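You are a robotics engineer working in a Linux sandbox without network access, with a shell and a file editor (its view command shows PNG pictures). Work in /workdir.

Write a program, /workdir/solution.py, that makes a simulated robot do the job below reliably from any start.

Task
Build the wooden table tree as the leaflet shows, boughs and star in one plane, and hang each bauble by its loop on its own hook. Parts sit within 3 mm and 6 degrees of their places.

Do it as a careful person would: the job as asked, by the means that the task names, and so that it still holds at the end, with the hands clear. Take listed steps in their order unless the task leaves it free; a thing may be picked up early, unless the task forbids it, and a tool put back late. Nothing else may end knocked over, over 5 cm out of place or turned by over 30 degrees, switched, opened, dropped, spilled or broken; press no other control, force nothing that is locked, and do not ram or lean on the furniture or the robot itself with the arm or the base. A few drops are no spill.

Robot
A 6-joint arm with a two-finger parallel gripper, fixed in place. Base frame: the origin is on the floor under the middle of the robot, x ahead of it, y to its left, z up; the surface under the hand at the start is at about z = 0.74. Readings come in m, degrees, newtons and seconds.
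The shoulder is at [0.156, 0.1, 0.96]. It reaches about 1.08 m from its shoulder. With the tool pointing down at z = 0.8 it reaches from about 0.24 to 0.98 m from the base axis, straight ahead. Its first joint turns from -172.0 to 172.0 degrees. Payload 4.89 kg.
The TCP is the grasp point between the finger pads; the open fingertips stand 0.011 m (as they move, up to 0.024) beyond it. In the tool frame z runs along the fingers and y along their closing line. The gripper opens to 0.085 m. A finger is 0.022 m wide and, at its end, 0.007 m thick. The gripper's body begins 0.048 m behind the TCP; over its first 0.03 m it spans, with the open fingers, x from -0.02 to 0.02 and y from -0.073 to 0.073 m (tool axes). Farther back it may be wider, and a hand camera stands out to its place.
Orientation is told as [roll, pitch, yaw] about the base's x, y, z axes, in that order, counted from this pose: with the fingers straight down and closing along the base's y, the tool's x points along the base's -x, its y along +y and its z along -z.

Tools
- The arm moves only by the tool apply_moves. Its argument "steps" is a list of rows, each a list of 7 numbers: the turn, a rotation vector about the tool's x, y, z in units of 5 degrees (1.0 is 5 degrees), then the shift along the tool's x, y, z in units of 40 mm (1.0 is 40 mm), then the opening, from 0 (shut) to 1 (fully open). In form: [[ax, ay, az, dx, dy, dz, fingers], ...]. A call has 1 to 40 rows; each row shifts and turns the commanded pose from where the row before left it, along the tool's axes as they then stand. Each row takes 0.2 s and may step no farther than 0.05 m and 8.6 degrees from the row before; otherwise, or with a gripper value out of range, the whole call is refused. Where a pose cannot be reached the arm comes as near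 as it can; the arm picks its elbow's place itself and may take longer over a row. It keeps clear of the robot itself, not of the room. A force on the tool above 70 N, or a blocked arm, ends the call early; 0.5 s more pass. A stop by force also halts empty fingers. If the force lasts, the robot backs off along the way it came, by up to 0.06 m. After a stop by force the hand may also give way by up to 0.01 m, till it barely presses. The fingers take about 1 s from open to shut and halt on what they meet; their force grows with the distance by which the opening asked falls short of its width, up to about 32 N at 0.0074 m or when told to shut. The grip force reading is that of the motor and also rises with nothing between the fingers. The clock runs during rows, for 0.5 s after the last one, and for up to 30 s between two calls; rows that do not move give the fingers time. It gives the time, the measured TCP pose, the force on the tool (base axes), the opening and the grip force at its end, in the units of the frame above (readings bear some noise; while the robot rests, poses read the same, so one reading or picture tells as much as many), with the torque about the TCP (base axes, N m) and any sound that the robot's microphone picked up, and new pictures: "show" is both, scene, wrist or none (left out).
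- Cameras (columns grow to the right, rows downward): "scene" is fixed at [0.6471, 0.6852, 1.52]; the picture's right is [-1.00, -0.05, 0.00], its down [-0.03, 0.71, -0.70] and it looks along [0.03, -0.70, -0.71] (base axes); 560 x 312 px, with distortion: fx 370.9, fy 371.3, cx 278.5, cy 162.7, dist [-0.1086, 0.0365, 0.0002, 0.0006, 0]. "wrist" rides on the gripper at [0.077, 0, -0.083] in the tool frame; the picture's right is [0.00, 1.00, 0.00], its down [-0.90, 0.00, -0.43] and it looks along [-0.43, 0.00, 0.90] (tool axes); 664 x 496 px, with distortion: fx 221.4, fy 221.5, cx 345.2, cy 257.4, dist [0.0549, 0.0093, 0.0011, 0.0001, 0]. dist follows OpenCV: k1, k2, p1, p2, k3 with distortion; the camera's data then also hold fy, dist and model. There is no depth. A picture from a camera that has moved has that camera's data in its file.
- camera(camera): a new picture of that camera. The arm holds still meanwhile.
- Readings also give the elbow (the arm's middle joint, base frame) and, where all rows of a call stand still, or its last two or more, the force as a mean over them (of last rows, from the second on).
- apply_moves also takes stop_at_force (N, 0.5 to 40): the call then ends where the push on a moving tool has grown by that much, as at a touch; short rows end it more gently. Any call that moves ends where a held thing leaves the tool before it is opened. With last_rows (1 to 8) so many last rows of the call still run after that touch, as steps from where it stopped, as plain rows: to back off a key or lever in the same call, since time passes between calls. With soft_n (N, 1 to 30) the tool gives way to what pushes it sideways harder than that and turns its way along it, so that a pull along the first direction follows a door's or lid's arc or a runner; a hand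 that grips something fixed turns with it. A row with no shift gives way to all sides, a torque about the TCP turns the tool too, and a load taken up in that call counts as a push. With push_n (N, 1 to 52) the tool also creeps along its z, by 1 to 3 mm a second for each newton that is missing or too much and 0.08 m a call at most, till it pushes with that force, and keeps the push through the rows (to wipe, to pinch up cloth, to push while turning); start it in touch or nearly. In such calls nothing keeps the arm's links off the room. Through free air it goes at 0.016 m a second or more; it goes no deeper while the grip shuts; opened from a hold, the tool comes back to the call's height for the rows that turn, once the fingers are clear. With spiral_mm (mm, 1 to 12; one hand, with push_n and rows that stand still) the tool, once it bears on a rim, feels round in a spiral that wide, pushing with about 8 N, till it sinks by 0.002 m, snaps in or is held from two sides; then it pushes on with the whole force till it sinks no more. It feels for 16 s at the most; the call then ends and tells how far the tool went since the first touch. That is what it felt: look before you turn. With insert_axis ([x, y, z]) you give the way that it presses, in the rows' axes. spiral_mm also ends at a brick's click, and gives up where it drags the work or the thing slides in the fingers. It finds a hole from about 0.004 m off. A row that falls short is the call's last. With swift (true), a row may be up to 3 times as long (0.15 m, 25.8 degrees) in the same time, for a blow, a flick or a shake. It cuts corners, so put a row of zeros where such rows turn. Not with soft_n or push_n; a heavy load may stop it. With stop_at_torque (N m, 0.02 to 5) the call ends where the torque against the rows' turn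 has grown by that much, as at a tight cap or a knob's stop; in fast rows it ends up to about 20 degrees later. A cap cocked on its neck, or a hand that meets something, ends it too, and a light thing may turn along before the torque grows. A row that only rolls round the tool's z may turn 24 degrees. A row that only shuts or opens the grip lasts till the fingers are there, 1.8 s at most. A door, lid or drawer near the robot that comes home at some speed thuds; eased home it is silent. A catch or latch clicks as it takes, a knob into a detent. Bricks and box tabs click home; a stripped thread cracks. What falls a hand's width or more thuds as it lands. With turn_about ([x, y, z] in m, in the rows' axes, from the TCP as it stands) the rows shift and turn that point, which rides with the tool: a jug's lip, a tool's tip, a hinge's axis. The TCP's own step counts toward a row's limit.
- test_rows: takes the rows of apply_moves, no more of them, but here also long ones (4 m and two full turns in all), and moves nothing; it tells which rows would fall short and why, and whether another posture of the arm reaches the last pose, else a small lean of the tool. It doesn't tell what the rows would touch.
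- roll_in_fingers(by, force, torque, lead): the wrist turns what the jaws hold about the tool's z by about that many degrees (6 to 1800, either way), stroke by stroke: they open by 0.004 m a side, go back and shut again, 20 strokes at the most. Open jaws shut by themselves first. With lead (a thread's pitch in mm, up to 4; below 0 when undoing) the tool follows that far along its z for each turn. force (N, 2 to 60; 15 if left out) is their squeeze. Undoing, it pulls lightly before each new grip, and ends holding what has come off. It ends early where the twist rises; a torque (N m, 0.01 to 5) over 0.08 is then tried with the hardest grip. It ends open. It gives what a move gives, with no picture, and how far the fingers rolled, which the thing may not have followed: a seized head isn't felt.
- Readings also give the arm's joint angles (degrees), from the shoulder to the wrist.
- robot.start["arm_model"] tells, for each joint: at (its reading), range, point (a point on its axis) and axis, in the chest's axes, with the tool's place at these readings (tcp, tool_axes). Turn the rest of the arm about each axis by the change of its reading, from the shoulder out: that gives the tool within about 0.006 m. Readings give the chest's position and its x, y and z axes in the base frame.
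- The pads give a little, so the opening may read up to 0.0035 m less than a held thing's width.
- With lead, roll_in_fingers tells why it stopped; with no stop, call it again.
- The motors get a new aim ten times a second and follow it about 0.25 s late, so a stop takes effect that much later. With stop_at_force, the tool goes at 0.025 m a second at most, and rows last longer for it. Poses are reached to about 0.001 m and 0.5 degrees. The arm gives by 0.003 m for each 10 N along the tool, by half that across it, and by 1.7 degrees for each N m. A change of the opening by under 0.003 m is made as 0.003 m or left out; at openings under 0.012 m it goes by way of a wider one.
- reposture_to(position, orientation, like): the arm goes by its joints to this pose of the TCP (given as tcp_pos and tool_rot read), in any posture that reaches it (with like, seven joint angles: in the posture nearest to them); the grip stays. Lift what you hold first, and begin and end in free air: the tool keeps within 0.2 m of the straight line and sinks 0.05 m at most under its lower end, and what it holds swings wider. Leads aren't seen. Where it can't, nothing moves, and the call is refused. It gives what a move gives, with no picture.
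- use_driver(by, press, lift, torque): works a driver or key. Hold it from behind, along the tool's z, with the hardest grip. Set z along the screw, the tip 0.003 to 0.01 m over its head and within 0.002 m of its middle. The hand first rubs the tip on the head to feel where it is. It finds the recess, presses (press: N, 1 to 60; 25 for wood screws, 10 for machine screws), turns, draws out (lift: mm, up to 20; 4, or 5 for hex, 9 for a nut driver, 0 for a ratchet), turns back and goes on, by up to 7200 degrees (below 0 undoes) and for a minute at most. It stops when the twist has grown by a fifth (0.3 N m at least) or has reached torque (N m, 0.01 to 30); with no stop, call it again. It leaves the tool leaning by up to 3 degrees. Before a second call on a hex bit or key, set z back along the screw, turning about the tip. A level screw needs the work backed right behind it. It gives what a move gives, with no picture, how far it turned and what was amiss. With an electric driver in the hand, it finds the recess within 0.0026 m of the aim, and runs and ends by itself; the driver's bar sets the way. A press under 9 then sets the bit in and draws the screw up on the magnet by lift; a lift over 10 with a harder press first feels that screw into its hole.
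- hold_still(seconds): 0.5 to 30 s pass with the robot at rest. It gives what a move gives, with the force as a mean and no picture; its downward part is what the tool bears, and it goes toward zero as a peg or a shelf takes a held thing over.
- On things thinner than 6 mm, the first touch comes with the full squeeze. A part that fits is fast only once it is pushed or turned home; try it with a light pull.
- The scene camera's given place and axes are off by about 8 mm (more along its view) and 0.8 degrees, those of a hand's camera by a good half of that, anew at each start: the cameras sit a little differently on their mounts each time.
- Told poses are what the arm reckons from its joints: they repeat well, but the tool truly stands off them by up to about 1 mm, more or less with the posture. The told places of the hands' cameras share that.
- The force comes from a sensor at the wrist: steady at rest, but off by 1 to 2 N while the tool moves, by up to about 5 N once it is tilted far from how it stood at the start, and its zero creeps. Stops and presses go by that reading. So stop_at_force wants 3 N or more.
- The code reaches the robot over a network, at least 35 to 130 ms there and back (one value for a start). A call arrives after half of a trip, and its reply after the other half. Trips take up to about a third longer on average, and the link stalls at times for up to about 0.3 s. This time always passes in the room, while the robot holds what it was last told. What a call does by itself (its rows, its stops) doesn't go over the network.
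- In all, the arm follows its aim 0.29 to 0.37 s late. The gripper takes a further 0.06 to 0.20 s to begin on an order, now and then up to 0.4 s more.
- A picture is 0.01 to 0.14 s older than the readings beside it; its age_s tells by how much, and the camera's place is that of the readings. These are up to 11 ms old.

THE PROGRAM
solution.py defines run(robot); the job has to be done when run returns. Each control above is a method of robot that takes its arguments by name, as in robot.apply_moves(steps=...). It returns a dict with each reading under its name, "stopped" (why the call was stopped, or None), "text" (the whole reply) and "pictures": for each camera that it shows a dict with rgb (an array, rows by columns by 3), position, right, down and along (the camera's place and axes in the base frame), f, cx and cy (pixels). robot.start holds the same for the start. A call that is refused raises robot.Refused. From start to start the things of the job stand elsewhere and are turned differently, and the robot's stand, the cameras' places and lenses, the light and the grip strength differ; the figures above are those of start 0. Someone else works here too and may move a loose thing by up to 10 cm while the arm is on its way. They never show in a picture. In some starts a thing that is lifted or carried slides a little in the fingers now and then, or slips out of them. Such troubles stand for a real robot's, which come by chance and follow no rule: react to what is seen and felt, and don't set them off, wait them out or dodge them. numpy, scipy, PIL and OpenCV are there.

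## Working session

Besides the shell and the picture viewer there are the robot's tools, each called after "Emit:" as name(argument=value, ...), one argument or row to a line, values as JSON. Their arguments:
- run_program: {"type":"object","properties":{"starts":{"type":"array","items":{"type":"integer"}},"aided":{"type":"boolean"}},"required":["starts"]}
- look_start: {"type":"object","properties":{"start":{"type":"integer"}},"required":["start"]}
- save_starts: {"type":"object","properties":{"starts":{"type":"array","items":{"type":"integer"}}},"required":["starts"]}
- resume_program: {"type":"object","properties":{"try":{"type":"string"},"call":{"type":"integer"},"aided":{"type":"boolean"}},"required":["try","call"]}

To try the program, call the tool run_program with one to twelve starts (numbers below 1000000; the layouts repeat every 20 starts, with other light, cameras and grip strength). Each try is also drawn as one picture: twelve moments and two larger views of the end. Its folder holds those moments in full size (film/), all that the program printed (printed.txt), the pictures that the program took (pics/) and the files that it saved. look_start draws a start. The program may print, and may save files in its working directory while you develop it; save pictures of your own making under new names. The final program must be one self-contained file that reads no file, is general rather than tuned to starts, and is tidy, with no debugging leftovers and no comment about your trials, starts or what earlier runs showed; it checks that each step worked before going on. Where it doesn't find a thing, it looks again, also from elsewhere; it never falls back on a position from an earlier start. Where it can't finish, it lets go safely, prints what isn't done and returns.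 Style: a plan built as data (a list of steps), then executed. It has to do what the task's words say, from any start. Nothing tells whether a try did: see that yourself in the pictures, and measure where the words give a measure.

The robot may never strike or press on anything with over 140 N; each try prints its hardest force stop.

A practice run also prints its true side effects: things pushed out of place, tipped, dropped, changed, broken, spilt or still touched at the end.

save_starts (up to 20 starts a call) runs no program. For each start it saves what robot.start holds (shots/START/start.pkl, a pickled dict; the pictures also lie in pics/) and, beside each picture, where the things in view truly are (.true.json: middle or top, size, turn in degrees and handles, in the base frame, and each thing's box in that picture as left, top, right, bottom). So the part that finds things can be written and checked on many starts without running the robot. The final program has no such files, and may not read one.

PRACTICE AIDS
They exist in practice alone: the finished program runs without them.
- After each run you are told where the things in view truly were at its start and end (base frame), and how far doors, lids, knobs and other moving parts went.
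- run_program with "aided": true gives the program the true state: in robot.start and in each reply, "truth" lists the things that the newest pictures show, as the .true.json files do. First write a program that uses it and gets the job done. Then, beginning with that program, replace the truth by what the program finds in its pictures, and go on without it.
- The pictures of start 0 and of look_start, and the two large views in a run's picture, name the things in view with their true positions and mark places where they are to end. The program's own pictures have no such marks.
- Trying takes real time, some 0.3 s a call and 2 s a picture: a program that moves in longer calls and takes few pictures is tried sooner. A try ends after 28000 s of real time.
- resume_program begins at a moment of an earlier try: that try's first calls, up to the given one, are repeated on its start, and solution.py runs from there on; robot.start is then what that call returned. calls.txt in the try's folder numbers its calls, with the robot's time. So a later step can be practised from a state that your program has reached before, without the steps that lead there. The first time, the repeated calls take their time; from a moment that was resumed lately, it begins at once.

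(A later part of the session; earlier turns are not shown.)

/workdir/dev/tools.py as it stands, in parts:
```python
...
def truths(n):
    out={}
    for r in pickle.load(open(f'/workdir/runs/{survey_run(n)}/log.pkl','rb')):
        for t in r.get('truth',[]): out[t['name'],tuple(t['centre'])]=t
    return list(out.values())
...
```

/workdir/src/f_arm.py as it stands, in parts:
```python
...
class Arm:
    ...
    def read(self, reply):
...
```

```bash
cd /workdir; cat src/e_room.py src/f_arm.py src/h_bench.py
```

```text
# ---------------------------------------------------------------- where the arm can go

SHOULDER = np.array([0.06, 0.0, 0.96])  # on the first joint's axis
UPPER_ARM, FOREARM, SIDE_STEP, WRIST_LINK, HAND_LENGTH = 0.425, 0.392, 0.134, 0.1, 0.242
JOINT_LOW = np.array([-106.5, -90, 11, -63, 22, -171])  # the first keeps the forearm off the stand's mast
JOINT_HIGH = np.array([168, 110, 155, 245, 145, 171])
JOINT_SPARE = np.array([0.5, 2, 3, 3, 3, 8])  # what a plan leaves for corrections
MAST = (20, -13)  # with the first joint above and the second below these, the elbow meets the mast
WRIST_NEAREST = 0.26  # to the first joint's axis
LINK_SIZES = np.array([(62, 62, 260), (52, 60, 52), (52, 52, 70)]) * MM
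CLUTTER = 0.11  # how high the things stand that the job has no use for
ROOMY = 0.03  # gaps wider than this are not worked out


def bearing(place):
    return azimuth(place - SHOULDER)


def posture(poses):
    """For each tool pose: the joint angles, and the poses of the forearm and the two wrist housings."""
    x, y, z, place = np.moveaxis(poses[:, :3], 2, 0)
    wrist = place - HAND_LENGTH * z - SHOULDER
    swing = np.arctan2(wrist[:, 1], wrist[:, 0]) - np.arcsin(np.minimum(SIDE_STEP / norm(wrist[:, :2]), 1))
    out = np.c_[np.cos(swing), np.sin(swing), 0 * swing]
    side = np.cross(Z, out)
    link = unit(np.cross(z, side))
    end = wrist - WRIST_LINK * link - SIDE_STEP * side
    bend = np.arccos(np.clip((norm(end) ** 2 - UPPER_ARM ** 2 - FOREARM ** 2) / (2 * UPPER_ARM * FOREARM), -1, 1))
    lift = (np.arctan2(np.sum(end * out, 1), end[:, 2])
            - np.arctan2(FOREARM * np.sin(bend), UPPER_ARM + FOREARM * np.cos(bend)))
    elbow = UPPER_ARM * (np.sin(lift)[:, None] * out + np.cos(lift)[:, None] * Z)
    joints = np.c_[swing, lift, bend, lift + bend - np.arctan2(-link[:, 2], np.sum(link * out, 1)),
                   np.arccos(np.sum(z * side, 1)), np.arctan2(np.sum(y * link, 1), -np.sum(x * link, 1))]
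    links = np.tile(np.eye(4), (len(poses), 3, 1, 1))
    for i, (middle, along) in enumerate((((elbow + end) / 2, unit(end - elbow)),
                                         (end + 0.09 * side, link), (end + SIDE_STEP * side, link))):
        links[:, i, :3] = np.stack([np.cross(side, along), side, along, SHOULDER + middle], 2)
    return np.degrees(joints), links


def separation(A, a, B, b):
    """A lower bound for the gaps between pairs of boxes with these poses and half sizes."""
    u, v = A[:, :3, :3], B[:, :3, :3]
    rows_u, rows_v = u.swapaxes(1, 2), v.swapaxes(1, 2)
    crossed = np.cross(rows_u[:, :, None], rows_v[:, None]).reshape(-1, 9, 3)
    axes = np.concatenate([rows_u, rows_v, unit(crossed)], 1)
    between_middles = np.abs(axes @ (A - B)[:, :3, 3:])
    return (between_middles - np.abs(axes @ u) @ a[..., None] - np.abs(axes @ v) @ b[..., None]).max((1, 2))


class Room:
    """Tells how near the arm, the hand and its load come to a list of (shape, pose) pairs."""

    def __init__(self, things, spare=0.0):
        self.low, self.high = JOINT_LOW + spare * JOINT_SPARE, JOINT_HIGH - spare * JOINT_SPARE
        self.boxes = np.array([T @ box for shape, T in things for box, _ in shape.bulk])
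        self.sizes = np.array([size for shape, _ in things for _, size in shape.bulk])

    def gaps(self, poses, gap, load=None):
        """The narrowest gap at each tool pose; below zero where the arm cannot take it."""
        return self.all_gaps(poses, gap, load).min(1)

    def all_gaps(self, poses, gap, load):
        """A row for each tool pose: the gap to each box of the things, and last what the joints have to spare."""
        poses = np.array(poses)
        joints, links = posture(poses)
        bulk = hand_shape(round(gap, 3)).bulk + ([(load[1] @ box, size) for box, size in load[0].bulk] if load else [])
        boxes = np.concatenate([links, poses[:, None] @ np.array([box for box, _ in bulk])], 1)
        sizes = np.r_[LINK_SIZES, [size for _, size in bulk]]
        offsets = np.einsum("pmoi,oij->pmoj", boxes[:, :, None, :3, 3] - self.boxes[:, :3, 3], self.boxes[:, :3, :3])
        rough = norm(np.maximum(np.abs(offsets) - self.sizes, 0)) - norm(sizes)[:, None]
        p, m, o = np.nonzero(rough < ROOMY)
        leeway = np.c_[joints - self.low, self.high - joints, np.maximum(MAST[0] - joints[:, 0], joints[:, 1] - MAST[1])]
        wrists = norm((poses[:, :3, 3] - HAND_LENGTH * poses[:, :3, 2] - SHOULDER)[:, :2])
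        gaps = np.full((len(poses), len(self.boxes)), ROOMY)
        np.minimum.at(gaps, (p, o), separation(boxes[p, m], sizes[m], self.boxes[o], self.sizes[o]))
        return np.c_[gaps, np.minimum(leeway.min(1) * 0.01, wrists - WRIST_NEAREST)]


def line(A, B, stride=0.02, turn=6.0):
    """Poses from A straight to B, turning the way round that the wrist allows."""
    joints, _ = posture(np.array([A, B]))
    swivel = np.diff(joints[:, 0] - joints[:, 5])[0]
    distance, angle = apart(A, B)
    swivel *= angle > 45 or abs(swivel) > 180
    rest = turn_of(upright((0, 0, 0), -swivel) @ B @ inverse(A))
    count = max(1, math.ceil(max(distance / stride, (abs(swivel) + norm(rest)) / turn)))
    shares = np.arange(1, count + 1)[:, None] / count
    poses = np.tile(A, (count, 1, 1))
    turns = Rotation.from_rotvec(shares * swivel * Z, degrees=True) * Rotation.from_rotvec(shares * rest, degrees=True)
    poses[:, :3, :3] = turns.as_matrix() @ A[:3, :3]
    poses[:, :3, 3] += shares * (B - A)[:3, 3]
    return poses


def path(*stops, stride=0.02):
    return np.concatenate([stops[:1]] + [line(A, B, stride) for A, B in zip(stops, stops[1:])])


def waypoints(end):
    """Poses by way of which to get to or from a pose, each with whether it is close to being straight above it."""
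    outward = (end[:3, 3] - SHOULDER) * (1, 1, 0)
    bases = [end, end @ pose((0, 0, -0.06))] + [shifted(end, 0.05 * heading(yaw_of(end) + turn)) for turn in (0, 90, 180, 270)]
    bases += [shifted(end, -0.5 * max(norm(outward) - 0.5, 0.1) * unit(outward))]
    bases += [upright(SHOULDER, turn) @ pose(-SHOULDER) @ shifted(end, 0.55 * unit(outward) - outward) for turn in (0, -25, 25)]
    return [(shifted(base, (z - base[2, 3]) * Z), norm((base - end)[:2, 3]) < 0.07) for base in bases
            for z in [base[2, 3]] + [z for z in (0.91, 0.96, 1.03, 1.1, 1.17) if z > base[2, 3] + 0.02]]


def route(things, start, goal, gap, load):
    """The stops of a short and roomy way between two tool poses, or None.

    Low down it only rises from the start and sinks to the goal, since not all on the table is known.
    """
    room = Room([(TABLETOP, pose((0, 0, TABLE + CLUTTER)))] + things)
    nodes, columns = [start, goal], [0, 1]
    for column, end in enumerate((start, goal)):
        for node, above in waypoints(end)[1:]:
            nodes.append(node)
            columns.append(column if above else None)
    gaps, places = room.all_gaps(nodes, gap, load), np.array(nodes)[:, :3, 3]
    gaps[np.not_equal(columns, None), 0] = ROOMY
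    usable = np.flatnonzero(np.all(gaps > np.minimum(gaps[:2].min(0), 4 * MM) - MM, 1))

    def tightness(i, j):
        """The detour that it is worth to avoid this leg. It may be close to what its start or goal is close to."""
        poses = line(nodes[i], nodes[j])
        away = np.maximum(norm(poses[:, None, :3, 3] - places[:2]) - 0.06, 0)
        wanted = np.min(gaps[:2] - MM + 0.1 * away[..., None], 1)
        distance, angle = apart(nodes[i], nodes[j])
        low = columns[i] == columns[j] is not None or (distance < 0.12 and angle < 20 and j == 1)
        found, wanted = room.all_gaps(poses, gap, load)[:, int(low):], wanted[:, int(low):]
        if np.any(found < np.minimum(wanted, 4 * MM)):
            return math.inf
        return 30 * max(np.max(np.minimum(wanted, 0.025) - found), 0)

    queue, reached = [(0.0, 0.0, True, [0])], set()
    while queue and gaps[1].min() > 0:
        estimate, length, checked, way = heapq.heappop(queue)
        if way[-1] in reached:
            continue
        if not checked:
            extra = tightness(*way[-2:])
            if extra < math.inf:
                heapq.heappush(queue, (estimate + extra, length + extra, True, way))
        elif way[-1] == 1:
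            return [nodes[i] for i in way[1:]]
        else:
            reached.add(way[-1])
            for i in usable:
                further = length + 0.03 + norm(places[i] - places[way[-1]])
                heapq.heappush(queue, (further + 1.3 * norm(places[i] - places[1]), further, False, way + [i]))
    return None


# ---------------------------------------------------------------- moving

FULLY_OPEN = 0.085
TOUCH = 3.5  # newtons


class Arm:
    """The robot's calls, in terms of poses; view is the hand camera's latest picture."""

    def __init__(self, robot):
        self.robot, self.mount, self.opening = robot, np.eye(4), FULLY_OPEN
        self.read(robot.start)

    def read(self, reply):
        self.reply, self.gap = reply, reply["finger_gap"]
        self.stopped = reply["stopped"] or next((key for key in reply if key.startswith("out of reach")), None)
        self.pose = pose(reply["tcp_pos"])
        turn = Rotation.from_euler("xyz", reply["tool_rot"], degrees=True)
        self.pose[:3, :3] = turn.as_matrix() @ np.diag([-1.0, 1.0, -1.0])
        if "wrist" in reply.get("pictures", {}):
            self.view = View(reply["pictures"]["wrist"], self.mount, self.pose, self.gap)

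    @property
    def opening_now(self):
        """The gap that the fingers have or are about to have."""
        return self.opening or self.gap

    def move(self, *stops, stride=0.04, rest=0, show=None, **options):
        """Goes straight from stop to stop, then rests for some rows; tells whether nothing stopped it."""
        poses = [self.pose]
        for stop in stops:
            poses += [poses[-1]] * (len(poses) > 1) + list(line(poses[-1], stop, stride, turn=8.0))
        poses += [poses[-1]] * rest
        steps = [inverse(A) @ B for A, B in zip(poses, poses[1:])]
        rows = [[*(turn_of(step) / 5).tolist(), *(step[:3, 3] / 0.04).tolist(), self.opening / FULLY_OPEN]
                for step in steps]
        for first in range(0, len(rows), 40):
            if show and first + 40 >= len(rows):
                options["show"] = show
            try:
                self.read(self.robot.apply_moves(steps=rows[first:first + 40], **options))
            except self.robot.Refused as refusal:
                raise Trouble(f"a move was refused: {refusal}") from refusal
            if self.stopped:
                return False
        return True

    def go(self, *stops, **options):
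        """A move through free air."""
        if not self.move(*stops, **options):
            raise Trouble(self.stopped)

    def feel(self, *stops, stride, force=TOUCH, **options):
        """A move that ends at a touch; tells whether it got all the way."""
        if not self.move(*stops, stride=stride, stop_at_force=force, **options) and "force" not in self.stopped:
            raise Trouble(self.stopped)
        return not self.stopped

    def look(self, *stops, stride=0.04):
        self.go(*stops, stride=stride, rest=2, show="wrist")
        return self.view

    def fingers(self, opening):
        self.opening = opening
        self.move(rest=2)


# ---------------------------------------------------------------- what is where

SEEN = 0.62  # the share of a thing's edges that the pictures must bear out
LOOKOUT = 1.15  # a height well above everything on the table
FOOT_VIEWS = ((-0.03, -0.14, 1.10, -50, 10), (-0.08, 0, 1.12, 25, 25), (0.03, 0.18, 1.12, -30, 15))
LEAFLET_VIEWS = ((-0.03, 0.13, 1.08, 0, 0), (-0.03, -0.13, 1.08, 0, 0), (-0.03, -0.12, 1.07, 65, 20), (-0.07, 0, 1.07, 0, 30),
                 (-0.03, 0.12, 1.07, -65, 20), (0, 0, 1.09, 100, -10), (0, 0, 1.09, -90, -10))  # ahead, left, z, yaw, lean
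SIDES = (-50, 0, 50, -90, 90, 25, -25)  # from where to look at a place, in the order of choice


def is_seen(shape, found):
    return found.support > SEEN - 0.12 * (shape is BAUBLE)


class Bench:
    """Keeps track of the things on the table and in the hand, and moves the hand among them."""

    def __init__(self, robot):
        self.arm = Arm(robot)
        self.things = {"table": (TABLETOP, pose((0, 0, TABLE)))}
        self.carriers = collections.defaultdict(lambda: "table")  # what each thing rests on
        self.load = None  # the shape in the hand, with its pose in the tool frame

    def where(self, name):
        return self.things[name][1]

    def note(self, name, T, carrier="table"):
        self.things[name], self.carriers[name] = (KINDS[name].shape, T), carrier

    def put(self, name, T):
        """Notes a new pose for a thing, and takes along what rests on it."""
        change = T @ inverse(self.where(name))
        self.things[name] = (self.things[name][0], T)
        for other in self.things:
            if self.carriers[other] == name:
                self.put(other, change @ self.where(other))

    def base_of(self, name):
        return name if self.carriers[name] == "table" else self.base_of(self.carriers[name])

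    def others(self, *names):
        return [thing for name, thing in self.things.items() if name not in names]

    def is_clear(self, *stops, margin=2 * MM):
        return Room(self.others()).gaps(path(*stops), self.arm.opening_now, self.load).min() > margin

    def way_to(self, goal, margin=0.0):
        if self.is_clear(goal, margin=margin):
            return route(self.others(), self.arm.pose, goal, self.arm.opening_now, self.load)

    def look_from_first(self, goals, margin):
        """A list with the picture from the first of these poses that the arm can get to, if any."""
        stops = next(filter(None, (self.way_to(goal, margin) for goal in goals)), None)
        return [self.arm.look(*stops)] if stops else []

    def clear_way_to(self, goal):
        stops = self.way_to(goal)
        if stops is None:
            raise Trouble("there is no clear way")
        return stops

    def glances(self, middle, *asides):
        """Goes to a pose and takes pictures from beside it, as far as there is room."""
        stops, views = self.clear_way_to(middle), []
        for aside in asides:
            spots = [middle @ pose(aside * share * Y) for share in (1, 0.7, -1, 0.4)]
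            views.append(self.arm.look(*stops, next((spot for spot in spots if self.is_clear(middle, spot)), middle)))
            stops = []
        return views

    def peeks(self, middle, name, point):
        """Pictures from both sides of a pose, from where most of a thing shows round a point on it."""
        shape, T = self.things[name]

        def outlook(tool):
            view, = self.screened([self.arm.view.foreseen(tool, self.arm.opening_now)], name)
            index, _, _, weights = marks_in_sight(view, shape, T)
            return weights @ np.exp(-norm(shape.points[index] - point) / 0.04 - max(apart(middle, tool)[0], 0.045) / 0.12)

        views = []
        for side in (1, -1):
            spots = [shifted(middle @ pose((0, side * aside, -back)), up * Z)
                     for aside in (0.045, 0.02, 0.075) for back in (0, 0.03) for up in (0, 0.03, 0.06)]
            views += self.look_from_first(sorted(spots, key=outlook, reverse=True), 0.006)
        return views or self.glances(middle, 0.0)

    def views_from(self, frame, table):
        views = []
        for ahead, left, z, yaw, lean in table:
            goals = [frame @ tool_pose((ahead - back, left, z - frame[2, 3]), yaw, lean) for back in (0, 0.08)]
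            views += self.look_from_first(goals, 0.015)
        return views

    def views_round(self, place, distance=0.28, sides=SIDES, count=3):
        """Pictures of a place from the first of these sides that the arm can get to, looking past the load."""
        views = []
        for side in sides:
            goals = (tool_pose(place, bearing(place) + side, lean) @ pose((-0.05, aside, -distance - extra))
                     for extra in (0, 0.06, 0.12) for lean in (25, 10, 40) for aside in ((0.12, -0.12) if self.load else (0,)))
            if len(views) < count:
                views += self.look_from_first(goals, 0.02)
        return views

    def screened(self, views, *names):
        """The views with all but the named things in the way."""
        return [view.behind(*self.others(*names), *([(self.load[0], view.tool @ self.load[1])] if self.load else []))
                for view in views]

    def measure(self, name, views, slack, turns=(0,), height=0.0):
        """Fits a thing to the views near where it is thought to be; tells whether it is there.

        The slack is about a point at some height in the thing.
        """
        shape, T = self.things[name]
        about = upright(carry(T, height * Z), yaw_of(T))
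        found = best_fit(shape, [T @ pose(turn=turn * Z) for turn in turns], self.screened(views, name), slack, about=about)
        if is_seen(shape, found):
            self.put(name, found.pose)
        return is_seen(shape, found)

    def follow(self, name):
        """Looks for a thing that has been shifted with all it stands on; tells whether it was found."""
        base = self.base_of(name)
        T, group = self.where(base), [other for other in self.things if self.base_of(other) == base]
        whole = joined([(shape, inverse(T) @ P) for shape, P in map(self.things.get, group) if shape is not BAUBLE])
        views = self.screened(self.views_round(carry(T, whole.points[:, 2].max() / 2 * Z)), *group)
        shifts, about = np.arange(-114, 115, 3), upright(T[:3, 3], yaw_of(T))
        starts = [about @ pose(turn=turn * Z) @ inverse(about) @ T for turn in range(-20, 21, 5)]
        found = best_fit(whole, [T] + scan(whole, starts, views, (shifts, shifts, 0, 0, 0, 0), about, 16), views, (4, 4, 0.5, 0, 0, 4))
        if is_seen(whole, found) and not is_near(T, found.pose, 2 * MM, 1.5):
            self.put(base, found.pose)
        return is_seen(whole, found)

    def find_fallen(self, name, around):
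        """Looks for a part that lies loose near a place, and notes it; tells whether it was found."""
        kind, levels = KINDS[name], TABLE + np.array([0, BOARD_HEIGHT, FOOT_HEIGHT])
        length = kind.fallen_patch[0]
        for spot in sightings(kind, self.screened(self.views_round(np.r_[around[:2], TABLE])), levels, around, 0.35)[:3]:
            views = self.screened(self.views_round(spot[:3, 3], 0.08 + length / 2))
            for closer in sightings(kind, views, levels, spot[:3, 3], 0.05 + length / 2)[:1]:
                found = fit_fallen(kind, views, closer)
                lacks_loop = kind.shape is BAUBLE and not is_seen(BAUBLE, fit(LOOP, found.pose, views, (0, 0, 0, 2, 2, 2), (2, 2)))
                if found.support > SEEN and not lacks_loop:
                    self.note(name, found.pose)
                    return True
        return False

    def survey(self):
        """Finds the foot, checks the camera's mount on the leaflet's print, and finds the other things."""
        arm = self.arm
        scene, views = View(arm.reply["pictures"]["scene"]), [arm.view]
        arm.opening = 0.05
        arm.move(shifted(arm.pose, (LOOKOUT - arm.pose[2, 3]) * Z))
        for swing in (0, 25, 50, 75, 10, -25, -50, -75):
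            yaw = bearing(scene.at_height([scene.middle], TABLE)[0]) + swing
            views += self.views_from(upright(SHOULDER, yaw), [(0.47, 0, LOOKOUT, 0, 10)])
            foot = find(KINDS["foot"], views[-1:], SHOULDER + 0.55 * heading(yaw), 0.45, TABLE, sure=False)
            if foot is not None:
                break
        else:
            raise Trouble("the foot is nowhere to be seen")
        centre = np.r_[foot[:2, 3], TABLE]
        overview = [views[-1]] + self.views_from(upright(centre, bearing(centre)), FOOT_VIEWS)
        views += overview[1:]
        for sides in ((), (-60, 0, 60), (-100, 100, 30)):
            views += self.views_round(centre, 0.36, sides)
            leaflet = find_leaflet(calibrate(views)[1], centre)
            if leaflet is not None:
                break
        else:
            raise Trouble("the leaflet is nowhere to be seen")
        self.things["leaflet"] = (LEAFLET, leaflet)
        views += self.views_from(leaflet @ pose(turn=90 * Z), LEAFLET_VIEWS)
        arm.mount, points = calibrate(views)
        for view in views:
            view.camera = view.told @ arm.mount
        if (leaflet := find_leaflet(points, centre)) is not None:
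            self.things["leaflet"] = (LEAFLET, leaflet)
        for name in ("foot", "trunk", *BOUGH_HALVES, "board"):
            looks = itertools.chain([overview], (self.views_round(centre, 0.32, sides) for sides in (SIDES, SIDES[3:])))
            if not any(self.recognise(name, views, centre) for views in looks):
                raise Trouble(f"the {name} is nowhere to be seen")

    def recognise(self, name, views, around, reach=0.55):
        """Looks through the views for a thing as it is laid out, and notes it with all that comes with it."""
        if name == "board":
            T = find_board(views, around, reach)
        else:
            T = find(KINDS[name], views, around, reach, TABLE + HOLDER_FLOOR * (name == "trunk"), 8)
        if T is None:
            return False
        if name == "board":
            self.things[name] = (BOARD, T)
            for colour, x, y in PACKING:
                part = "star" if colour == "gold" else f"{colour} bauble {1 + (x > 0)}"
                self.note(part, T @ pose((x, y, BOARD_HEIGHT + (BALL_RADIUS - BALL_SUNK) * (part != "star"))), name)
        elif name == "trunk":
            self.things["holder"] = (HOLDER, shifted(T, -HOLDER_FLOOR * Z))
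            self.note(name, T, "holder")
        else:
            self.note(name, T)
        return True
```

```bash
cd /workdir; diff src/g_plan.py /tmp/g_hull.py; diff src/i_job.py /tmp/i_hull.py; cat dev/t58.py; cat dev/t51.py; cat dev/inject2.py; cat dev/db.sh
```

```text
34a35
>     ground: tuple = ()  # the corners of the ground that the job's things take up
140a142,165
> def outside(corners, points):
>     """How far points lie outside the ground between some corners."""
>     edges = ConvexHull(np.array(corners)).equations
>     return np.max(points[..., :2] @ edges[:, :2].T + edges[:, 2], -1)
> 
> 
> def tippings(step):
>     """(cost, pose) in which to put a bough down, so that it stands, falls upright or falls from its top onto its side.
> 
>     Only the ground between the job's things and the robot is known to be free for it and for the leaning hand.
>     """
>     kind, home, asides = KINDS[step.part], upright(step.place, step.yaw), np.arange(-12, 13) * 0.03
>     places = home @ np.array([upright((x, y, 0), yaw) for x in asides for y in asides for yaw in range(0, 360, 20)])
>     tips = [(places @ pose(side * kind.patch[0] / 2 * X))[:, :3, 3] for side in (-1, 1)]
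>     places = places[outside(step.ground, np.array(tips)).max(0) < 0.01]
>     ways = []
>     for roll in (0, -32, 32, -135, 135):
>         hands = (places @ pose(np.sign(roll) * 0.15 * Y))[:, :3, 3]
>         strays = np.maximum(outside((*step.ground, SHOULDER[:2]), hands), 0)
>         costs = (roll / 30) ** 2 + norm((places - home)[:, :3, 3]) / 0.1 + strays / 0.01
>         ways += zip(costs, places @ resting(kind.shape, pose(turn=roll * X), 6 * MM))
>     return ways
> 
> 
155,158c180
<         ways = [(math.hypot(x, y) / 0.02 + (roll / 25) ** 2,
<                  resting(kind.shape, upright((x, y, 0), yaw) @ pose(turn=roll * X), step.place[2] + 4 * MM))
<                 for yaw in range(0, 360, 10) for x, y in itertools.product((-0.016, 0, 0.016), repeat=2)
<                 for roll in (0, -22, 22, -32, 32, -135, 135)]
---
>         ways = tippings(step)
212c234,239
<         return room.gaps(ends[j, batch * BATCH:][:BATCH], holds[j].width) > MM
---
>         poses = ends[j, batch * BATCH:][:BATCH]
>         clear = poses[:, 2, 2] < 0
>         for around, load, margin in ((room, None, MM), (beside, (kind.shape, inverse(tools[j])), 8 * MM * (step.onto == "table"))):
>             if clear.any() and margin:
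>                 clear[clear] = around.gaps(poses[clear], holds[j].width, load) > margin
>         return clear
23a24,25
>         spread = joined(self.others()).points[:, :2]
>         ground = tuple(map(tuple, spread[ConvexHull(spread).vertices]))
27,29c29
<             if step.part in BOUGH_HALVES:
<                 onto, T = "holder", pose(HOLDER_HEIGHT * Z)
<             self.ways_back[step.part] = Step("lay", step.part, onto, tuple(T[:3, 3]), T[2, 3] + 0.03, yaw=yaw_of(T))
---
>             self.ways_back[step.part] = Step("lay", step.part, onto, tuple(T[:3, 3]), T[2, 3] + 0.03, yaw=yaw_of(T), ground=ground)
exec(open('/workdir/dev/t16.py').read().split("if __name__")[0])
rng=np.random.default_rng(int(sys.argv[1])); ims=[]
for n in range(int(sys.argv[1]),20,2):
  W0=world(n); out=f'{n:2d}'
  W=dict(W0); W['trunk']=(TRUNK,W['foot'][1]@pose(PLAN[0].place,rng.choice([0,90])*Z))
  for s in PLAN[1:4]:
    k=KINDS[s.part]; T0=W[s.part][1]; back=Step('lay',s.part,'holder',(0,0,.03),.06); t=time.time()
    T=resting(k.shape,T0@upright((0,rng.uniform(-.02,.02),0),rng.uniform(-15,15))@pose(turn=rng.choice([-90,90])*X),TABLE)
    w=best_way(back,dict(W,**{s.part:(k.shape,T)}),grips(k,T))
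    if w is None: out+=f" | none {time.time()-t:.0f}s in-hand {best_way(back,{a:b for a,b in W.items() if a!=s.part},grips(k,T)[:1]) is not None}"
    else:
        A=W['holder'][1]@w[2]; U=upright((*A[:2,3],TABLE+.03),yaw_of(A))
        w2=best_way(s,dict(W,**{s.part:(k.shape,U)}),grips(k,U))
        out+=f" | {w[0]:4.1f} roll {tilt_of(A):3.0f} next {'None' if w2 is None else round(w2[0],1)} {time.time()-t:.0f}s"
    W[s.part]=(k.shape,W['trunk'][1]@pose(s.place))
  print(out,flush=True)
exec(open('/workdir/dev/t16.py').read().split("if __name__")[0])
for n in range(int(sys.argv[1]),20,2):
    best=None; t0=time.time()
    for plane in (0,90):
        W=world(n); out=f'{n:2d} {plane:2d} '; tot=0
        for s in PLAN:
            k=KINDS[s.part]; w=best_way(s,W,grips(k,W[s.part][1])); tot+=100 if w is None else w[0]**2
            if w is None: out+=' -- '
            elif s.action=='hang':
                y,r,p=Rotation.from_matrix(w[2][:3,:3]).as_euler('ZXY',degrees=True)
                out+=f' {w[0]:.1f}'+(f'(g{wrap(yaw_of(w[1].tool),180):.0f} l{lean(w[1].tool)} y{wrap(y,180):.0f} r{r:.0f} p{p:.0f})' if w[0]>.4 else '')
            W[s.part]=(k.shape,W[s.onto][1]@upright(s.place,plane if s.part=='trunk' else 0))
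        if best is None or tot<best[0]: best=(tot,out)
    print(best[1],f'{time.time()-t0:.0f}s',flush=True)

# --- dev only: let boughs go in mid-move to practise recoveries; the plan ends with the boughs
del PLAN[4:]
_inj={'armed':None,'done':set(),'rng':None}
_co=Job.close_on
def _coq(self,name,*a):
    r=_co(self,name,*a)
    if _inj['rng'] is None: _inj['rng']=np.random.default_rng(int(abs(SPY.start['tcp_pos'][0])*1e4)+int(SPY.start['pictures']['wrist']['rgb'].sum())%1000)
    if r and name not in _inj['done'] and 'bough' in name:
        _inj['done'].add(name); _inj['armed']=(name,1,int(_inj['rng'].integers(1,6)))
    return r
Job.close_on=_coq
def _apply(self,**kw):
    call=_Spy.__getattr__(self,'apply_moves')
    if not _inj['armed']: return call(**kw)
    name,k,row=_inj['armed']
    if k: _inj['armed']=(name,k-1,row); return call(**kw)
    _inj['armed']=None
    rows=[r[:6]+[.4 if i>=row else 0] for i,r in enumerate(kw['steps'][:row+4])]
    r=call(steps=rows); _t(f"@@ DROP {name} row {row} at {r['tcp_pos']}")
    call(steps=[[0]*6+[.4]]*3); r=call(steps=[[0]*6+[0]]*3)
    now=[(t['centre'],t['yaw'],t.get('tilt')) for t in call(steps=[[0]*7],show='both').get('truth',[]) if name.split()[0] in t['name']]
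    _t('@@ now',now); print('(dropped',name,now[:1],')')
    return dict(r,stopped='the held thing left the tool' if r['finger_gap']<.002 else None)
_Spy.apply_moves=_apply
Job.fallen_since=lambda self,steps:[]
#!/bin/bash
cd /workdir; cat src/*.py dev/harness.py > solution.py
```

```bash
cd /workdir; cat dev/t16.py | head -50; cat dev/harness.py; cat dev/ed.py; python3 - <<'E'
exec(open('/workdir/dev/t16.py').read().split("if __name__")[0])
for t in truths(3): print(t) if not isinstance(t,str) else print(t, truths(3)[t])
E
```

```text
exec(open('/workdir/dev/tools.py').read())
import time
def world(n):
    ts=truths(n); g=lambda name,z,i=0:upright((*true_of(ts,name)[i]['centre'][:2],z),true_of(ts,name)[i]['yaw'])
    W={'table':(TABLETOP,pose((0,0,TABLE))),'leaflet':(LEAFLET,g('leaflet',TABLE)@pose((0,-.0997,0))),'foot':(FOOT,g('foot',TABLE)),'board':(BOARD,g('board',TABLE)),'holder':(HOLDER,g('stepped',TABLE)),'trunk':(TRUNK,g('stepped',.745)),'star':(STAR,g('star',.766))}
    for b in BOUGH_HALVES: W[b]=(KINDS[b].shape,g(b.split()[0],TABLE))
    for c in BAUBLE_BOUGHS:
        for i in (0,1): W[f'{c} bauble {i+1}']=(BAUBLE,g('looped '+c,.776,i))
    return W
def lean(G): return round(180-tilt_of(G))
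if __name__=='__main__':
  for n in range(int(sys.argv[1]),20,2):
    best=None
    for plane in (0,90):
        W=world(n); out=f'{n:2d} {plane:2d} '; t0=time.time(); tot=0
        for s in PLAN:
            k=KINDS[s.part]; w=best_way(s,W,grips(k,W[s.part][1])); tot+=100 if w is None else w[0]**2
            out+=(' --      ' if w is None else f'{w[0]:4.1f}({lean(w[1].tool)}'+(f',{-w[1].tool[0,3]*1000:.0f})' if 'bough' in s.part else ')'))
            W[s.part]=(k.shape,W[s.onto][1]@upright(s.place,plane if s.part=='trunk' else 0))
        out+=f' {time.time()-t0:.1f}s'
        if best is None or tot<best[0]: best=(tot,out)
    print(best[1])

import pickle as _pickle, time as _time, traceback as _tb
np.set_printoptions(precision=2,suppress=True,linewidth=200)
_trace=open('trace.txt','w')
def _t(*a): print(*a,file=_trace,flush=True)
def _sp(T): return f"{np.round(T[:3,3]*1000,2)} yaw {yaw_of(T):.2f} up {np.round(np.degrees(T[:2,2]),2)}"
class _Spy:
    def __init__(s,robot): s._r=robot; s.log=[dict(robot.start,call='start',n=0)]; s.start=robot.start; s.Refused=robot.Refused; s.n=0; s.seen={}; s.fits=[]
    def __getattr__(s,name):
        f=getattr(s._r,name)
        def call(**kw):
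            r=f(**kw); s.n+=1
            s.log.append(dict(r,call=name,n=s.n,args={k:v for k,v in kw.items()}))
            opts={k:v for k,v in kw.items() if k!='steps'}
            if name=='apply_moves': _t(f"    #{s.n} t={r['time']} {len(kw['steps'])}r {opts or ''} {np.round(np.array(r['tcp_pos'])*1000,1)} F{r['contact_force']} gap {r['finger_gap']} {r['stopped'] or ''} {[v for k,v in r.items() if k.startswith('out of reach')] or ''} {r.get('sound') or ''}")
            return r
        return call
_names={id(v):k for k,v in globals().items() if isinstance(v,Shape)}; _names.update({id(k.shape):n for n,k in KINDS.items() if 'bough' in n})
_fit=fit; _depth=[0]
def fit(shape,T,views,slack,*a,**k):
    f=_fit(shape,T,views,slack,*a,**k)
    if not _depth[0]:
        D=inverse(T)@f.pose; _t(f"  fit{len(SPY.fits)} {_names.get(id(shape))} v{len(views)} sup {f.support:.2f} moved {D[:3,3]*1000} {turn_of(D)} -> {_sp(f.pose)}")
        SPY.fits.append(dict(shape=_names.get(id(shape)),T=T,slack=slack,a=a,k=k,pose=f.pose,support=f.support,views=[(v.n,v.camera,[(_names.get(id(s)),P) for s,P in v.blockers[1:]]) for v in views]))
    return f
_bf=best_fit
def best_fit(shape,starts,views,slack,*a,merit=lambda f:f.support,**k):
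    starts=list(starts); _depth[0]+=1
    try: fs=[fit(shape,T,views,slack,*a,**k) for T in starts]
    finally: _depth[0]-=1
    return fit(shape,starts[int(np.argmax([merit(f) for f in fs]))],views,slack,*a,**k)
_vi=View.__init__
def _vinit(self,*a,**k): _vi(self,*a,**k); self.n=SPY.n
View.__init__=_vinit
def _quiet(f):
    def g(*a,**k):
        _depth[0]+=1; t=_time.time()
        try: r=f(*a,**k)
        finally: _depth[0]-=1
        _t(f"  {f.__name__} {_names.get(id(getattr(a[0],'shape',None)),'')} {'None' if r is None else _sp(r) if isinstance(r,np.ndarray) else ''} {_time.time()-t:.1f}s"); return r
    return g
find,find_board,find_leaflet=_quiet(find),_quiet(find_board),_quiet(find_leaflet)
_bw=best_way
def best_way(step,things,holds):
    t=_time.time(); r=_bw(step,things,holds)
    if _depth[0]: return r
    _t(f"  way {step.action} {step.part} {'None' if r is None else f'cost {r[0]:.2f} lean {180-tilt_of(r[1].tool):.0f} grip {r[1].tool[:3,3]*1000} att {turn_of(r[2])}'} {_time.time()-t:.1f}s"); return r
def _traced(cls,name):
    f=getattr(cls,name)
    def g(self,*a,**k):
        _t(f"== {name} {getattr(a[0],'part',a[0] if isinstance(a[0],str) else '') if a else ''} after #{SPY.n}")
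        try: return f(self,*a,**k)
        except Trouble as e: _t(f"!! {name}: {e}"); raise
    setattr(cls,name,g)
for _n in ('survey','take','seat','hang','let_go','lay','seek','follow','find_fallen','fallen_since','set_down'):
    if hasattr(Job,_n): _traced(Job,_n)
_cp=Job.choose_plane
def _cpq(self):
    _depth[0]+=1
    try: _cp(self)
    finally: _depth[0]-=1
Job.choose_plane=_cpq
_cl=Job.check_load
def _clq(self,name,*views):
    h=self.load[1]; r=_cl(self,name,*views); D=inverse(h)@self.load[1]; _t(f"  load {'SLID' if abs(D[2,3])>.002 else ''} {D[:3,3]*1000} {turn_of(D)}"); return r
Job.check_load=_clq
_run=run
def run(robot):
    spy=_Spy(robot); globals()['SPY']=spy; t=_time.time()
    try: _run(spy)
    except Exception: _t(_tb.format_exc()); raise
    finally:
        _pickle.dump(spy.log,open('log.pkl','wb')); _pickle.dump(spy.fits,open('fits.pkl','wb')); _t(f'real {_time.time()-t:.0f}s cpu {_time.process_time():.0f}s')
_sg=sightings
def sightings(*a,**k):
    t=_time.time(); r=_sg(*a,**k); _t('  sightings',[_sp(T) for T in r[:4]],f'{_time.time()-t:.1f}s'); return r
_ji=Job.__init__
def _jinit(self,robot): _ji(self,robot); globals()['JOB']=self
Job.__init__=_jinit
_mv=Arm.move
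def _mvq(self,*stops,**k):
    if stops and 'stop_at_force' not in k:
        P=path(self.pose,*stops,stride=.005); things=list(JOB.things.items()); names=[n for n,(s,_) in things for _ in s.bulk]+['joints']
        g=Room([t for _,t in things]).all_gaps(P,self.opening_now,JOB.load); lim=np.minimum(g[0]-1.5*MM,MM); lim[-1]=-.02
        bad=np.flatnonzero((g<lim).any(0))
        if len(bad): _t(f"~~ tight #{SPY.n+1}",sorted({(names[b],round(g[0,b]*1000),round(g[:,b].min()*1000)) for b in bad})[:4],len(P))
    return _mv(self,*stops,**k)
Arm.move=_mvq
def sub(f,a,b):
    f='/workdir/src/'+[x for x in sorted(__import__('os').listdir('/workdir/src')) if x.startswith(f)][0]
    s=open(f).read(); assert s.count(a)==1,(f,a,s.count(a)); open(f,'w').write(s.replace(a,b))
{'name': 'round tree foot', 'centre': [0.73, -0.077, 0.758], 'size': [0.17, 0.17, 0.036], 'yaw': 106.0, 'tilt': 0, 'foot_top_z': [0.74, 0.776]}
{'name': 'stepped tree trunk', 'centre': [0.938, 0.016, 0.878], 'size': [0.02, 0.02, 0.266], 'yaw': -138.0, 'tilt': 0, 'foot_top_z': [0.745, 1.011]}
{'name': 'tree star', 'centre': [0.569, -0.226, 0.802], 'size': [0.057, 0.014, 0.073], 'yaw': -121.0, 'tilt': 0, 'foot_top_z': [0.766, 0.839]}
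{'name': 'long fir bough', 'centre': [0.993, 0.19, 0.757], 'size': [0.273, 0.024, 0.034], 'yaw': 107.0, 'tilt': 0, 'foot_top_z': [0.74, 0.774]}
{'name': 'looped red bauble', 'centre': [0.432, -0.111, 0.785], 'size': [0.028, 0.028, 0.047], 'yaw': -121.0, 'tilt': 0, 'foot_top_z': [0.762, 0.809]}
{'name': 'looped red bauble', 'centre': [0.402, -0.162, 0.785], 'size': [0.028, 0.028, 0.047], 'yaw': -121.0, 'tilt': 0, 'foot_top_z': [0.762, 0.809]}
{'name': 'medium fir bough', 'centre': [0.807, 0.197, 0.757], 'size': [0.209, 0.024, 0.034], 'yaw': -50.0, 'tilt': 0, 'foot_top_z': [0.74, 0.774]}
{'name': 'looped silver bauble', 'centre': [0.48, -0.139, 0.785], 'size': [0.028, 0.028, 0.047], 'yaw': -121.0, 'tilt': 0, 'foot_top_z': [0.762, 0.809]}
{'name': 'looped silver bauble', 'centre': [0.45, -0.191, 0.785], 'size': [0.028, 0.028, 0.047], 'yaw': -121.0, 'tilt': 0, 'foot_top_z': [0.762, 0.809]}
{'name': 'short fir bough', 'centre': [0.627, 0.098, 0.757], 'size': [0.145, 0.024, 0.034], 'yaw': 60.0, 'tilt': 0, 'foot_top_z': [0.74, 0.774]}
{'name': 'looped blue bauble', 'centre': [0.529, -0.167, 0.785], 'size': [0.028, 0.028, 0.047], 'yaw': -121.0, 'tilt': 0, 'foot_top_z': [0.762, 0.809]}
{'name': 'looped blue bauble', 'centre': [0.498, -0.219, 0.785], 'size': [0.028, 0.028, 0.047], 'yaw': -121.0, 'tilt': 0, 'foot_top_z': [0.762, 0.809]}
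{'name': 'dimpled bauble board', 'centre': [0.49, -0.18, 0.753], 'size': [0.116, 0.25, 0.026], 'yaw': -121.0, 'tilt': 0, 'foot_top_z': [0.74, 0.766]}
{'name': 'tree leaflet', 'centre': [0.869, -0.275, 0.873], 'size': [0.42, 0.193, 0.265], 'yaw': -135.0, 'tilt': 0, 'foot_top_z': [0.74, 1.005]}
{'name': 'trunk holder block', 'centre': [0.938, 0.016, 0.755], 'size': [0.08, 0.08, 0.03], 'yaw': -138.0, 'tilt': 0, 'foot_top_z': [0.74, 0.77]}
{'name': 'pen pot', 'centre': [1.19, 0.009, 0.789], 'size': [0.08, 0.08, 0.098], 'yaw': -135.0, 'tilt': 0, 'foot_top_z': [0.74, 0.838]}
```

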